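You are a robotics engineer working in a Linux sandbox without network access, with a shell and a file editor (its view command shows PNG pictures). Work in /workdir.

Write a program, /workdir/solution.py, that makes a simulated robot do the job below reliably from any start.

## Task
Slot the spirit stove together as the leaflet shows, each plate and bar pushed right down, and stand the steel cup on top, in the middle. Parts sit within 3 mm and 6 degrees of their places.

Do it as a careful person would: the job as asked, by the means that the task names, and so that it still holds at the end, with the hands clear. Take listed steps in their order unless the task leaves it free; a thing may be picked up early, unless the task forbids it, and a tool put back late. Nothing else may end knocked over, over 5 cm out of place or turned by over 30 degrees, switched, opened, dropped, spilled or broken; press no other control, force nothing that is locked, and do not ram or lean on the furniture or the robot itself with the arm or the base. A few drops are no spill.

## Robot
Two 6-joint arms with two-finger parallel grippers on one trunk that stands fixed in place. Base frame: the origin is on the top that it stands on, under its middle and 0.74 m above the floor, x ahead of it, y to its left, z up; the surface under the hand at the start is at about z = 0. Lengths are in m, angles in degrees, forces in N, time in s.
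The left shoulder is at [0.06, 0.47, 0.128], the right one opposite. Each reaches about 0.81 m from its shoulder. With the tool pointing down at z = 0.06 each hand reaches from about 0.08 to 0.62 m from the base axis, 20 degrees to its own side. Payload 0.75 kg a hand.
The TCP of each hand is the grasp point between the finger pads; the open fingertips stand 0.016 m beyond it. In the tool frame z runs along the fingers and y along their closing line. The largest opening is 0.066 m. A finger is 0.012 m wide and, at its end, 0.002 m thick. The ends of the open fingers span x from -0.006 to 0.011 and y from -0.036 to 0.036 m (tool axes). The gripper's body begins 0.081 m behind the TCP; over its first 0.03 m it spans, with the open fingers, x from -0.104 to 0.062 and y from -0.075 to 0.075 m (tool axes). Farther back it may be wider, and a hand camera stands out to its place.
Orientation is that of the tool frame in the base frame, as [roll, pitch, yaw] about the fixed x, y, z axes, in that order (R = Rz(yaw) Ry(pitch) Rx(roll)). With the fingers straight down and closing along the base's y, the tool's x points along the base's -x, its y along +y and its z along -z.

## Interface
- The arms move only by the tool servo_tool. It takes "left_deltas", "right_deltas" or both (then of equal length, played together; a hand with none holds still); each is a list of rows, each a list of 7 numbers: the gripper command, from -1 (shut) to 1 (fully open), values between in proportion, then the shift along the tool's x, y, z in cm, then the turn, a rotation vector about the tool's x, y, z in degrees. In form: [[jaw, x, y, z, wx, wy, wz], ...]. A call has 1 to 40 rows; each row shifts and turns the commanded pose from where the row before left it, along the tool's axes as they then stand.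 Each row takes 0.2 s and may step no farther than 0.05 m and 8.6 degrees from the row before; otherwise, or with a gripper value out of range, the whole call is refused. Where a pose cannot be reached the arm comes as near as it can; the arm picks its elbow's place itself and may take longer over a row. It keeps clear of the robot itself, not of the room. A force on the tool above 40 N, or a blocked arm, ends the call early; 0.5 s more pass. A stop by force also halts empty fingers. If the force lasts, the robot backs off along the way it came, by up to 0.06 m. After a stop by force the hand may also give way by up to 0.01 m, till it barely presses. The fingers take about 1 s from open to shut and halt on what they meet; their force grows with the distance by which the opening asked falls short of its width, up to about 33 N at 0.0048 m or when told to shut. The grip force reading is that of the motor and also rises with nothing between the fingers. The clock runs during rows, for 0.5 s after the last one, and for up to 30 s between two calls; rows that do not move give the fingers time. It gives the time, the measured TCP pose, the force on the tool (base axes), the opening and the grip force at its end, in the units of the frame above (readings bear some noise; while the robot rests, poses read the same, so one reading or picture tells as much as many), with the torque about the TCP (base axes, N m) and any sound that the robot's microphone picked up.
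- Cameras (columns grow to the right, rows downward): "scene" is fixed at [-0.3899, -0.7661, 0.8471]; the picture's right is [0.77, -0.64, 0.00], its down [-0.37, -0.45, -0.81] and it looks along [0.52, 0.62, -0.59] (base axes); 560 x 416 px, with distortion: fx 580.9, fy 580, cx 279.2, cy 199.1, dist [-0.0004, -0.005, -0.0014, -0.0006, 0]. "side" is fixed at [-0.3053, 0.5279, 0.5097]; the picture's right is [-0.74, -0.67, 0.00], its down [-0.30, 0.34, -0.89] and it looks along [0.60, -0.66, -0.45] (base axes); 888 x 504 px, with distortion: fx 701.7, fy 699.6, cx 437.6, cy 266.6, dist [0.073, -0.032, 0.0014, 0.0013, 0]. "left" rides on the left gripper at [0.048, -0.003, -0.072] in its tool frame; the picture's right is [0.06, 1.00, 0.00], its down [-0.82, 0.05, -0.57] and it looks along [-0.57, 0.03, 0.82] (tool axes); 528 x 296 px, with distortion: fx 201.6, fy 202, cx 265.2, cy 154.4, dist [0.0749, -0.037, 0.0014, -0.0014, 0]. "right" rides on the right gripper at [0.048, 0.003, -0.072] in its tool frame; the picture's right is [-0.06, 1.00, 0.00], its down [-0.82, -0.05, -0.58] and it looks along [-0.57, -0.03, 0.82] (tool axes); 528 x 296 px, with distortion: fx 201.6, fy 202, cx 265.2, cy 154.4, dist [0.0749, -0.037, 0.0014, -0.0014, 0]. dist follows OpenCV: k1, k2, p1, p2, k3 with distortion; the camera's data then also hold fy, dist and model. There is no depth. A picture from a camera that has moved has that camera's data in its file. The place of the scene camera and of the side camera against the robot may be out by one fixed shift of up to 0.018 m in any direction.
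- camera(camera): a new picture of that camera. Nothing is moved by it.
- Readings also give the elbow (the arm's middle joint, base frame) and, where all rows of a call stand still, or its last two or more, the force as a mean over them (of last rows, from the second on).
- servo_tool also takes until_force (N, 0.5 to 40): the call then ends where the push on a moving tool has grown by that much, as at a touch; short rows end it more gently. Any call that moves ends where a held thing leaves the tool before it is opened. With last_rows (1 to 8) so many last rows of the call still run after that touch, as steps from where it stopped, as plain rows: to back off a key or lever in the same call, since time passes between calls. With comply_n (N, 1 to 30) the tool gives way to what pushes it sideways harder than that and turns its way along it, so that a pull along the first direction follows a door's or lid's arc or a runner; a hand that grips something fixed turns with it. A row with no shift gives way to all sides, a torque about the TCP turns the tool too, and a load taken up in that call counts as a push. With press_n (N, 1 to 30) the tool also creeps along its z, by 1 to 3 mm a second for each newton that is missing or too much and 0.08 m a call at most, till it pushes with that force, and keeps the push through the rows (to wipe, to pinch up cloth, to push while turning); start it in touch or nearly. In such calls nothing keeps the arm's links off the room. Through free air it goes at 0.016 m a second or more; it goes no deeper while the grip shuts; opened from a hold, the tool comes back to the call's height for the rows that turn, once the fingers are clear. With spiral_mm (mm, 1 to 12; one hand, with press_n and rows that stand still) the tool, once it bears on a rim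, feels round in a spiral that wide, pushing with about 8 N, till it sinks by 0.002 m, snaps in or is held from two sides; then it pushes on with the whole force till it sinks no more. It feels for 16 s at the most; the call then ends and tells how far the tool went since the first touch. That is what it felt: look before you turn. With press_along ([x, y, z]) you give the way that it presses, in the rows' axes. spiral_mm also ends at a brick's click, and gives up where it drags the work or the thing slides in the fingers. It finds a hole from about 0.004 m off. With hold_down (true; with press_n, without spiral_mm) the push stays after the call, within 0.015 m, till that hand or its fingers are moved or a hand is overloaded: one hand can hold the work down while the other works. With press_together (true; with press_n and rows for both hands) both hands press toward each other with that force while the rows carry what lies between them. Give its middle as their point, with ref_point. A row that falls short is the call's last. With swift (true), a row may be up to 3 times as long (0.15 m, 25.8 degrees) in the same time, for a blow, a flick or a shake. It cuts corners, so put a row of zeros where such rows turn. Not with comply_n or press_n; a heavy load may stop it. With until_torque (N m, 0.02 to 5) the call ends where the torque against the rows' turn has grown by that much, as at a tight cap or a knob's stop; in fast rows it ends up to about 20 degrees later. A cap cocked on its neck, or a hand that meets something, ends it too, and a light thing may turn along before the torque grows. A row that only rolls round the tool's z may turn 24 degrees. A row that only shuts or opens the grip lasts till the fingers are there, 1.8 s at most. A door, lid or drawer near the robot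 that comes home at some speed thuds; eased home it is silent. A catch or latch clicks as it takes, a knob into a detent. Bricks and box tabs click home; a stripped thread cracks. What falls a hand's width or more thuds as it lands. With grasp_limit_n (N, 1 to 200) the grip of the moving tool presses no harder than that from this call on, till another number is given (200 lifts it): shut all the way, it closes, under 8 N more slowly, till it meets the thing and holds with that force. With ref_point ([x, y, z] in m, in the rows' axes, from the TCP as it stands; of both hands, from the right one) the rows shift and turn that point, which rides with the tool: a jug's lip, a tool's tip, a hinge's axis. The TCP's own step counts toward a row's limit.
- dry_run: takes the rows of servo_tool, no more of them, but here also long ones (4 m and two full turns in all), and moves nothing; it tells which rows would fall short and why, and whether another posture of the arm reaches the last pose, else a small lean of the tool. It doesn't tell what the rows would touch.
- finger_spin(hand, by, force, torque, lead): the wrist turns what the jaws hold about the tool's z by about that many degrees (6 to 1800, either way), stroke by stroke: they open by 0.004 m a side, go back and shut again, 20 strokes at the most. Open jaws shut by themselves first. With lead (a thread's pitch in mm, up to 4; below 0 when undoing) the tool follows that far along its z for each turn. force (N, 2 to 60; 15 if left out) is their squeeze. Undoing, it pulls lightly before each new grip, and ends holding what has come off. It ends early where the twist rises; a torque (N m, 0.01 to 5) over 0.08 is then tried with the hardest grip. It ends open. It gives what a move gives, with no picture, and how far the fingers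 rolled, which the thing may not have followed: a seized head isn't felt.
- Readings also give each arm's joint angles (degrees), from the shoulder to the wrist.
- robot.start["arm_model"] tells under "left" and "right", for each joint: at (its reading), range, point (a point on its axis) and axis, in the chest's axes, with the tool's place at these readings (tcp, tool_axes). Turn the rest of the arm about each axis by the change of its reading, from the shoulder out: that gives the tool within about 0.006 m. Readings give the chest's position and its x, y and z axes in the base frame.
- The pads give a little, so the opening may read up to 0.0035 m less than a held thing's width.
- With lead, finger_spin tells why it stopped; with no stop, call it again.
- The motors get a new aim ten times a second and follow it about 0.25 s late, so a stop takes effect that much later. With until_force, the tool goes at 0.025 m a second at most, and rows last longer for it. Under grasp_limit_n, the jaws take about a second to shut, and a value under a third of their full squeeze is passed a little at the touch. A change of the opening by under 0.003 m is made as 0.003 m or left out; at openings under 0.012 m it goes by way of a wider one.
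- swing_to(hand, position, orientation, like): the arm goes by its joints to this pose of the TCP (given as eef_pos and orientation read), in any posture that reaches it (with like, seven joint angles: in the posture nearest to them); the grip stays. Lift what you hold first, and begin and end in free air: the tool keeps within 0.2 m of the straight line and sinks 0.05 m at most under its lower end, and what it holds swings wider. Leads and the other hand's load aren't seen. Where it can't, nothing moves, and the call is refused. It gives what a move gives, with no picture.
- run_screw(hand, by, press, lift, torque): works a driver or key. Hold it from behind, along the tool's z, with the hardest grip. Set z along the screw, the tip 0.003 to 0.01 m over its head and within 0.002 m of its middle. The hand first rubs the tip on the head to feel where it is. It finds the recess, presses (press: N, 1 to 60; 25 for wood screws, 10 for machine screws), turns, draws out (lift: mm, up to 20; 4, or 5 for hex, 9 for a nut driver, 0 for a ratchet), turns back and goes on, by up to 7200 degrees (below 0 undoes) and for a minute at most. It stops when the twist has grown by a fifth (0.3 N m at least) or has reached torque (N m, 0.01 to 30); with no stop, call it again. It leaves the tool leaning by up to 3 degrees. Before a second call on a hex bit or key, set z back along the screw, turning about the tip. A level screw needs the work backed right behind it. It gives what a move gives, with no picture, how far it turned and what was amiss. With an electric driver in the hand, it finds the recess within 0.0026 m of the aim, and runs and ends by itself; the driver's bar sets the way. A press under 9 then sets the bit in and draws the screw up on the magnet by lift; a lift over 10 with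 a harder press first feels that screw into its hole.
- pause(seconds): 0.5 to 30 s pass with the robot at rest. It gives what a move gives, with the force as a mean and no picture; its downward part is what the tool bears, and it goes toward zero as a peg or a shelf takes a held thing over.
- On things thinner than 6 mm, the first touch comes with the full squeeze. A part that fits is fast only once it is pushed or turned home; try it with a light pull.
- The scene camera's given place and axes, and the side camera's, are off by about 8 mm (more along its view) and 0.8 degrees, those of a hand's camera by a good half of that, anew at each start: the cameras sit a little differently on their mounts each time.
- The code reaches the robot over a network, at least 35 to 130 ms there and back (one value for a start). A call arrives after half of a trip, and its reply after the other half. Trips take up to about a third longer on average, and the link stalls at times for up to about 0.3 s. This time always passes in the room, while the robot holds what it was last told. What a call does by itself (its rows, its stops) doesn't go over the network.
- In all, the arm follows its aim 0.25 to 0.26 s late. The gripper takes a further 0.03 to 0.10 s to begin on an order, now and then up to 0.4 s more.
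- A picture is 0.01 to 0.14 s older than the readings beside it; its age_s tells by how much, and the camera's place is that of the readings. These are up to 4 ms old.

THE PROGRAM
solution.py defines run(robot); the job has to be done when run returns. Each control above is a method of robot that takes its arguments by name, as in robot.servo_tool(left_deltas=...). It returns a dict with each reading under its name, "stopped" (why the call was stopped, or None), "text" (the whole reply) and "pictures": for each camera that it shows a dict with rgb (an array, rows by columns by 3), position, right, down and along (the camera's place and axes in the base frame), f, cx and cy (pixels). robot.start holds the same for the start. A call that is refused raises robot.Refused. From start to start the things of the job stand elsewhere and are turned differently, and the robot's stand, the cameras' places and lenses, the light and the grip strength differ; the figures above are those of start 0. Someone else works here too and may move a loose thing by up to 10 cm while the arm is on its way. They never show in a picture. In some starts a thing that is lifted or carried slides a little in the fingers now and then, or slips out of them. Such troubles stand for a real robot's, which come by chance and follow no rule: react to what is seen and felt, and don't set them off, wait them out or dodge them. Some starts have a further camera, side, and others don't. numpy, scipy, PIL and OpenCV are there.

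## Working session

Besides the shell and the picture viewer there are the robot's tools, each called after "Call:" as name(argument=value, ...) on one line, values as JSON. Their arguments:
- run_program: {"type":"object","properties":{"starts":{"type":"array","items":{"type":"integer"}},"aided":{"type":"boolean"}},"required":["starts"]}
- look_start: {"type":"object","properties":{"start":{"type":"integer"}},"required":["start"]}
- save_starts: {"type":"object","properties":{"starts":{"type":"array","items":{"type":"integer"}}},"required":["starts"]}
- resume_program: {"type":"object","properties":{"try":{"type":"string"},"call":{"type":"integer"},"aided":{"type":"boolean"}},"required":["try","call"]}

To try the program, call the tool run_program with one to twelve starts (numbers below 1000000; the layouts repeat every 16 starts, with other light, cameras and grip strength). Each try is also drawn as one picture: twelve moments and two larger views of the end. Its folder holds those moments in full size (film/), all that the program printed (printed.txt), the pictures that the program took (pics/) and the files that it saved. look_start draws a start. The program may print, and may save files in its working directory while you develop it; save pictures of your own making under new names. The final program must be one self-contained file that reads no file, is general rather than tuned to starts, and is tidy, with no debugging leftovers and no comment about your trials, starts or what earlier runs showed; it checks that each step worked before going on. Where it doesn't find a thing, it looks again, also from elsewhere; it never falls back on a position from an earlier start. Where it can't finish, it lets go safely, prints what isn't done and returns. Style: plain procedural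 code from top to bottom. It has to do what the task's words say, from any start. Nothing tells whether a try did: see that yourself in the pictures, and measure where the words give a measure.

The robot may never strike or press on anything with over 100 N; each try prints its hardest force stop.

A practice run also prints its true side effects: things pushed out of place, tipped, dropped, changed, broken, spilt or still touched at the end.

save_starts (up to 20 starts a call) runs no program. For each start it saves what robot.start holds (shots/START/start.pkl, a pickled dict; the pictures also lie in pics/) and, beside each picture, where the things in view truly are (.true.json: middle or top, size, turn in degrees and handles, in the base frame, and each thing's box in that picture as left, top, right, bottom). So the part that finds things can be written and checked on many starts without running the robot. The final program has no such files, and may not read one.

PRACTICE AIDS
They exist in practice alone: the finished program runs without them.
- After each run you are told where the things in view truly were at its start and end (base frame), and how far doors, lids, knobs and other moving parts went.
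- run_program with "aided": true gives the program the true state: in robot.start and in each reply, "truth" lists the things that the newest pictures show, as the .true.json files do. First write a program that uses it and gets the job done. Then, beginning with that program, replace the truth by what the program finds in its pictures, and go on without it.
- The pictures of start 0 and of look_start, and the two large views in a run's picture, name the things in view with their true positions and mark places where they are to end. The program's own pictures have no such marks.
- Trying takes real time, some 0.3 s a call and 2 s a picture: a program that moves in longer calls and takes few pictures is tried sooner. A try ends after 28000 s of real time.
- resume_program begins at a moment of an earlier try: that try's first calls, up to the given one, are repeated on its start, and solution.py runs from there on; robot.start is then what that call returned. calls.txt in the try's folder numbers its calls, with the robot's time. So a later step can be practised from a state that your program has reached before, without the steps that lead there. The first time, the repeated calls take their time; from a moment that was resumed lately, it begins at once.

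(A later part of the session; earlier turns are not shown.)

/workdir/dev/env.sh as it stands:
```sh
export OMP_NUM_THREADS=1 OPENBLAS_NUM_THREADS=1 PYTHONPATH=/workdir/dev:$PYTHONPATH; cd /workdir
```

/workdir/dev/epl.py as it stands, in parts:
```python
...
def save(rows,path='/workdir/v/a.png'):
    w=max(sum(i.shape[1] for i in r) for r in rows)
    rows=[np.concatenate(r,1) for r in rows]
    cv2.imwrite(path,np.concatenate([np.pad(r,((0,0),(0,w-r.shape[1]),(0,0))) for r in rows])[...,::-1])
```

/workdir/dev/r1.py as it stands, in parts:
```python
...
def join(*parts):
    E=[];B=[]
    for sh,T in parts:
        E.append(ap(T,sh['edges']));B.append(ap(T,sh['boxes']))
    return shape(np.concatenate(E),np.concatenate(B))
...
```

```bash
cd /workdir; . dev/env.sh; ls runs/031_start60; md5sum solution.py dev/final_031.py runs/031_start60/solution.py
cat > dev/end031.py <<'E'
import numpy as np
# order: pan, side, side, door, vent, long, short, burner, ring, cup  (x, y, yaw) in mm/deg, from the run's reply
D={
59:[(268,5,-131),(308,50,-41),(230,-41,139),(307,-28,49),(231,38,-131),(270,5,-131),(270,5,139),(269,5,0),(270,6,0),(260,14,134)],
60:[(147,115,161),(90,135,-108),(204,96,72),(132,68,-19),(163,163,-19),(148,115,-19),(148,115,72),(147,115,0),(148,115,0),(152,102,-75)],
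61:[(177,231,-148),(228,263,-58),(127,199,122),(151,274,32),(204,189,-148),(177,231,-148),(177,232,122),(177,232,0),(179,231,0),(183,220,-65)],
62:[(220,101,-59),(190,153,-149),(251,51,31),(178,77,121),(263,128,-59),(221,102,-59),(220,103,31),(220,102,0),(221,102,0),(228,115,59)],
63:[(232,173,88),(231,113,-2),(236,233,178),(184,175,88),(283,171,-92),(233,173,-92),(233,173,178),(233,174,0),(233,173,0),(234,189,85)],
64:[(250,16,-109),(271,72,-19),(231,-41,-19),(299,-1,71),(204,33,-109),(252,16,-109),(252,16,-20),(251,16,0),(251,16,0),(262,7,-38)],
65:[(317,141,-99),(308,82,-9),(327,200,171),(366,133,-99),(268,149,-99),(317,141,-99),(317,140,-10),(317,142,0),(317,142,0),(331,146,20)],
66:[(229,7,119),(200,59,-151),(258,-46,29),(185,-17,119),(273,31,-61),(229,7,-61),(229,7,29),(229,6,0),(229,6,0),(242,11,23)],
67:[(192,216,84),(186,156,-6),(199,276,-6),(242,210,84),(142,221,-96),(193,215,-96),(193,215,174),(192,216,0),(192,216,0),(185,204,-122)],
68:[(234,63,85),(240,123,-5),(230,3,-5),(186,66,85),(285,59,-95),(236,62,-95),(236,62,176),(235,63,0),(235,63,0),(225,53,-140)],
69:[(165,-49,-69),(145,7,-159),(188,-105,21),(119,-67,111),(213,-31,-69),(167,-49,-69),(166,-49,21),(166,-49,0),(165,-49,0),(162,-35,105)],
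70:[(171,201,149),(120,232,-121),(222,170,59),(197,244,-31),(146,158,-31),(171,201,-31),(171,201,-121),(171,201,0),(170,201,0),(171,187,-93)]}
N='side side door vent long short burner ring cup'.split()
for s,r in D.items():
    p=np.array(r[0][:2],float); a=np.radians(r[0][2]); u=np.array([np.cos(a),np.sin(a)]); v=np.array([-u[1],u[0]])
    out=[];ang=[]
    for n,(x,y,t) in zip(N,r[1:]):
        q=np.array([x,y],float)-p
        if n=='cup': q-=14*np.array([np.cos(np.radians(t)),np.sin(np.radians(t))])
        seats={'side':[60*u,-60*u],'door':[50*v,-50*v],'vent':[50*v,-50*v]}.get(n,[0*u])
        out.append(min(np.linalg.norm(q-z) for z in seats))
        if n not in('burner','ring','cup'): ang.append(abs((t-r[0][2]+45)%90-45))
    print(s,' '.join(f'{n} {e:.1f}' for n,e in zip(N,out)),'| max',round(max(out),1),'deg',max(ang))
E
python3 dev/end031.py
```

```text
calls.txt
film
film.png
pics
printed.txt
solution.py
1938492acb35a81e3c69aea857e74c59  solution.py
1938492acb35a81e3c69aea857e74c59  dev/final_031.py
1938492acb35a81e3c69aea857e74c59  runs/031_start60/solution.py
59 side 0.7 side 1.5 door 1.3 vent 0.8 long 2.0 short 2.0 burner 1.0 ring 2.2 cup 2.0 | max 2.2 deg 0
60 side 0.5 side 0.6 door 1.3 vent 0.8 long 1.0 short 1.0 burner 0.0 ring 1.0 cup 1.5 | max 1.5 deg 1
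61 side 0.2 side 0.9 door 0.8 vent 0.6 long 0.0 short 1.0 burner 1.0 ring 2.0 cup 1.7 | max 2.0 deg 0
62 side 1.1 side 1.4 door 2.0 vent 1.3 long 1.4 short 2.0 burner 1.0 ring 1.4 cup 2.1 | max 2.1 deg 0
63 side 1.1 side 1.9 door 2.0 vent 1.1 long 1.0 short 1.0 burner 1.4 ring 1.0 cup 2.2 | max 2.2 deg 0
64 side 1.6 side 0.6 door 1.9 vent 1.5 long 2.0 short 2.0 burner 1.0 ring 1.0 cup 1.0 | max 2.0 deg 1
65 side 0.5 side 0.7 door 0.4 vent 0.4 long 0.0 short 1.0 burner 1.0 ring 1.0 cup 0.9 | max 1.0 deg 1
66 side 0.5 side 0.5 door 0.4 vent 0.4 long 0.0 short 0.0 burner 1.0 ring 1.0 cup 1.5 | max 1.5 deg 0
67 side 0.4 side 0.8 door 0.8 vent 0.4 long 1.4 short 1.4 burner 0.0 ring 0.0 cup 0.4 | max 1.4 deg 0
68 side 0.8 side 1.3 door 2.3 vent 1.2 long 2.2 short 2.2 burner 1.0 ring 1.0 cup 2.0 | max 2.3 deg 1
69 side 1.5 side 1.5 door 0.7 vent 1.3 long 2.0 short 1.0 burner 1.0 ring 0.0 cup 0.8 | max 2.0 deg 0
70 side 0.4 side 0.4 door 0.3 vent 0.8 long 0.0 short 0.0 burner 0.0 ring 1.0 cup 0.7 | max 1.0 deg 0
```

View /workdir/runs/031_start60/film.png

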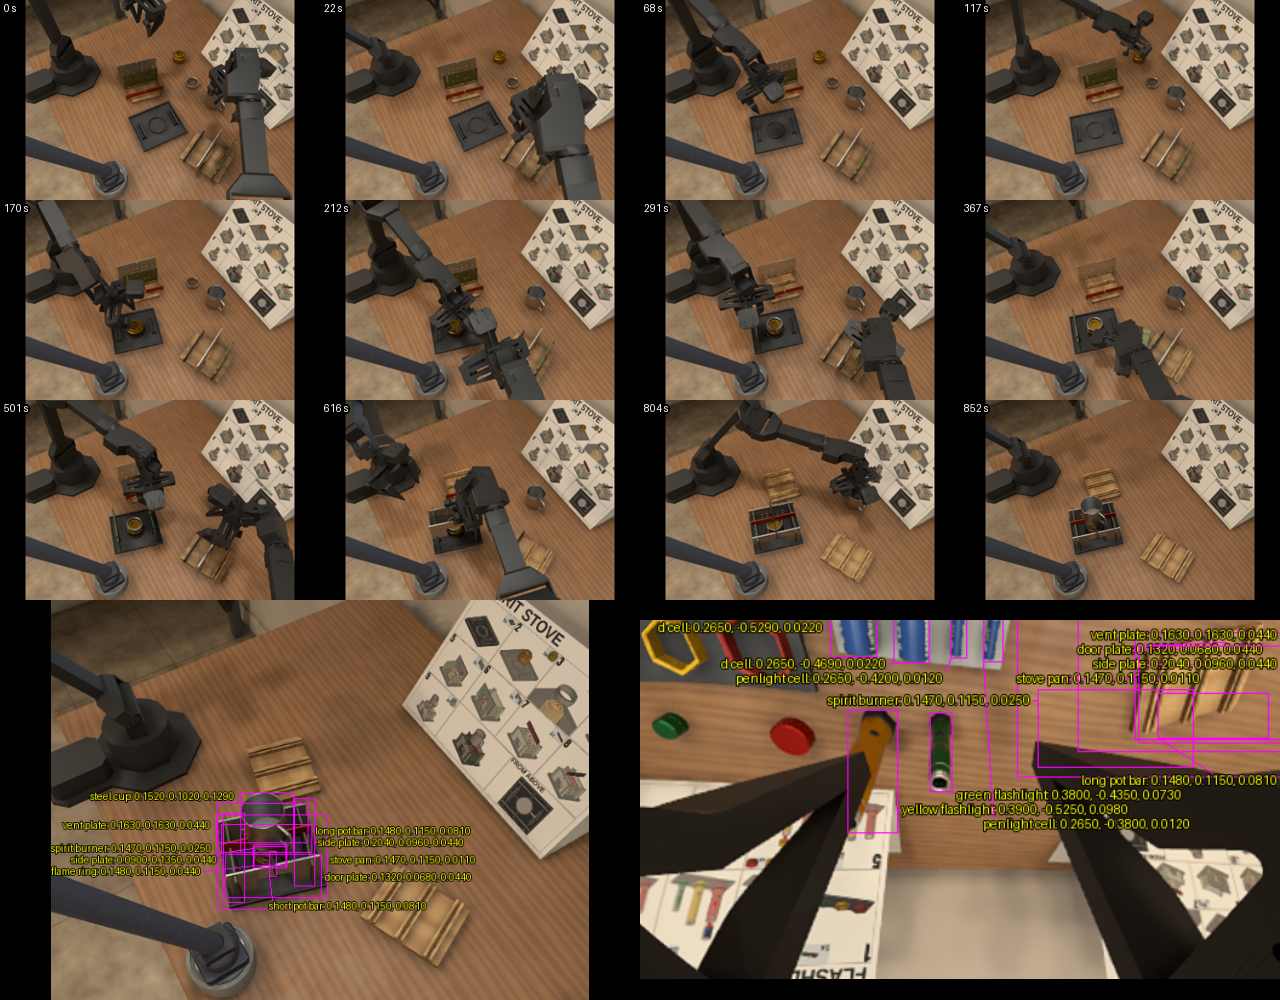

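View /workdir/runs/031_start69/film.png

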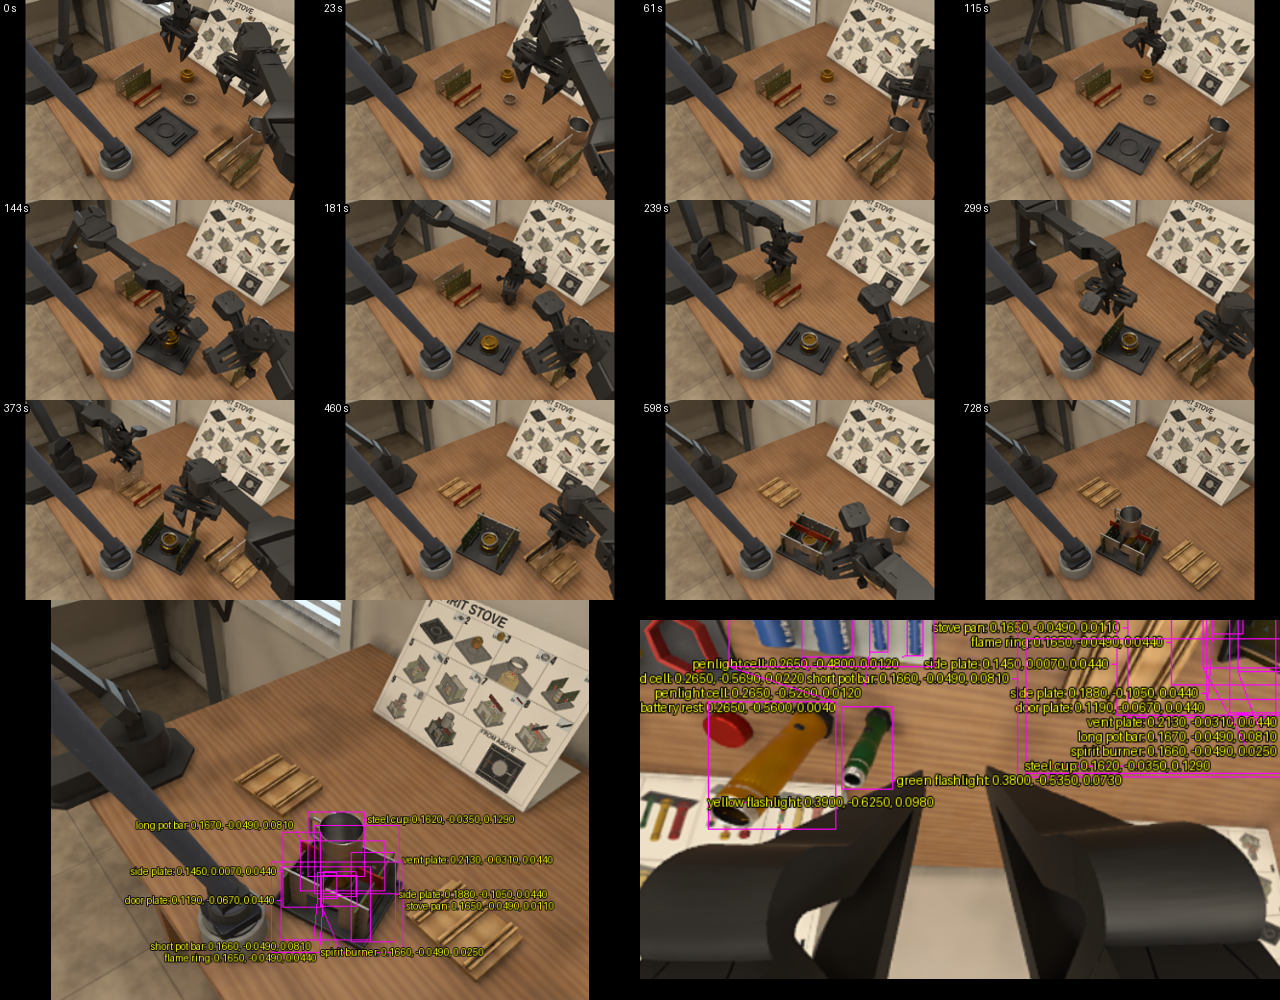

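```bash
cd /workdir; . dev/env.sh; ls runs/031_start59/film; python3 - <<'E'
from PIL import Image, ImageDraw
import glob
M=Image.new('RGB',(4*420,3*312))
for i,s in enumerate(range(59,71)):
    fs=sorted(glob.glob(f'runs/031_start{s}/film/*'))
    fs=[f for f in fs if f.endswith(('.png','.jpg'))]
    f=fs[11] if len(fs)>=12 else fs[-1]
    im=Image.open(f).convert('RGB').resize((420,312)); ImageDraw.Draw(im).text((4,4),f'{s} '+f.split('/')[-1],fill=(255,255,0))
    M.paste(im,(420*(i%4),312*(i//4)))
M.save('dev/ends031.png')
E
```

```text
00_0s.png
01_22s.png
02_53s.png
03_119s.png
04_152s.png
05_192s.png
06_248s.png
07_313s.png
08_388s.png
09_535s.png
10_659s.png
11_794s.png
```

View /workdir/dev/ends031.png

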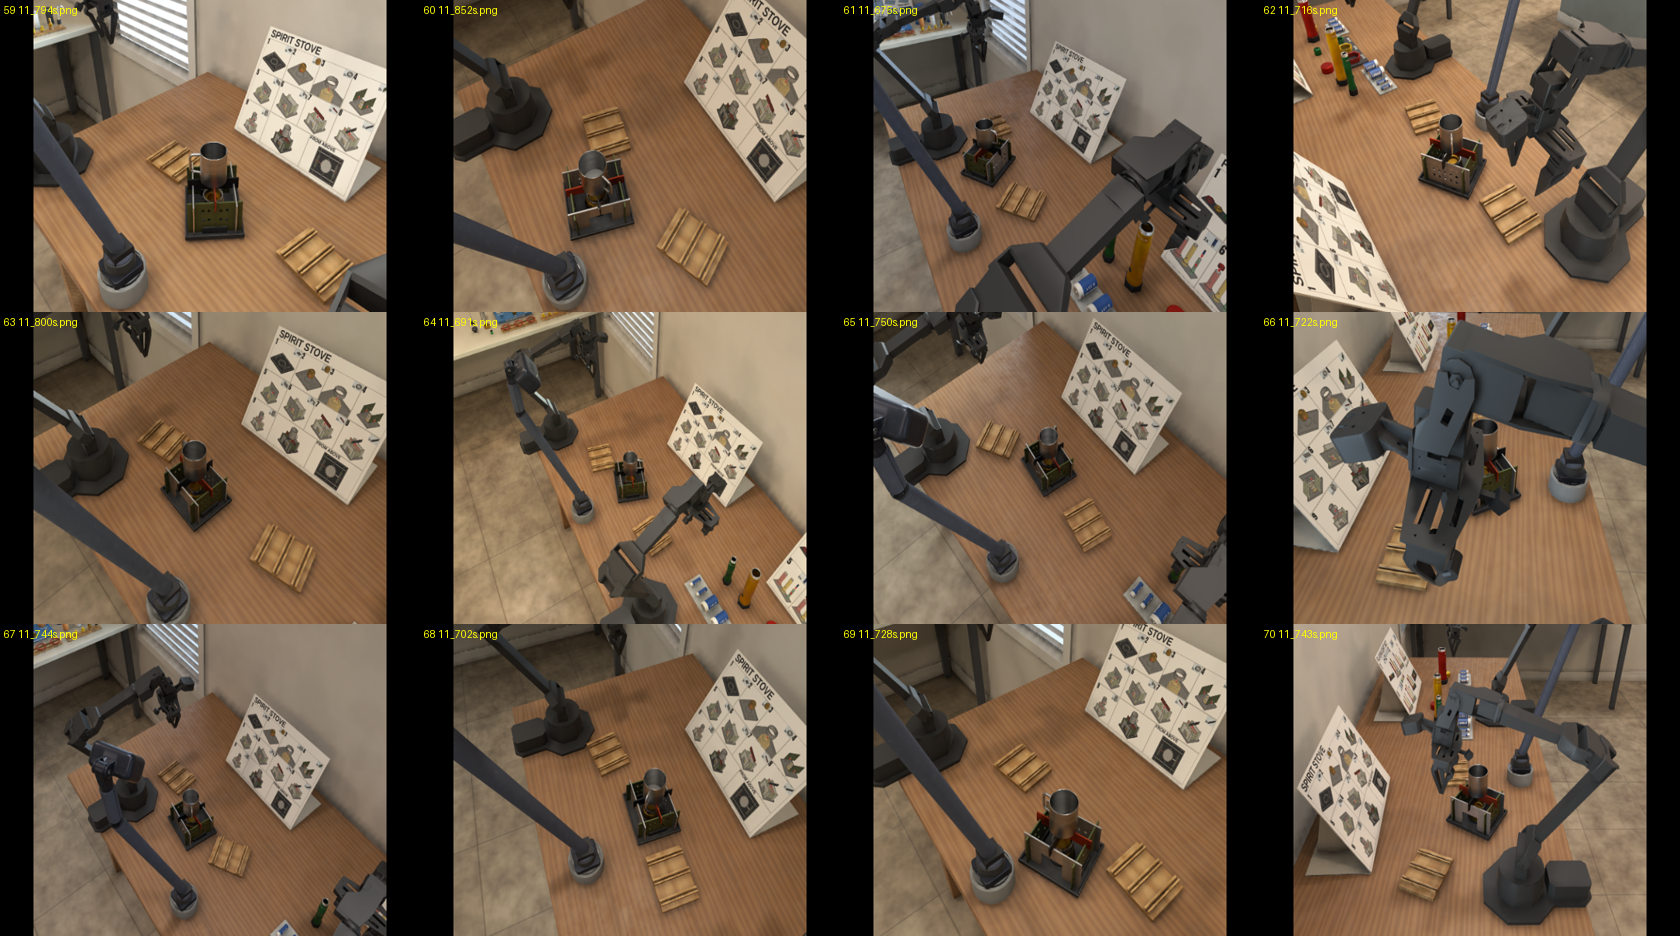

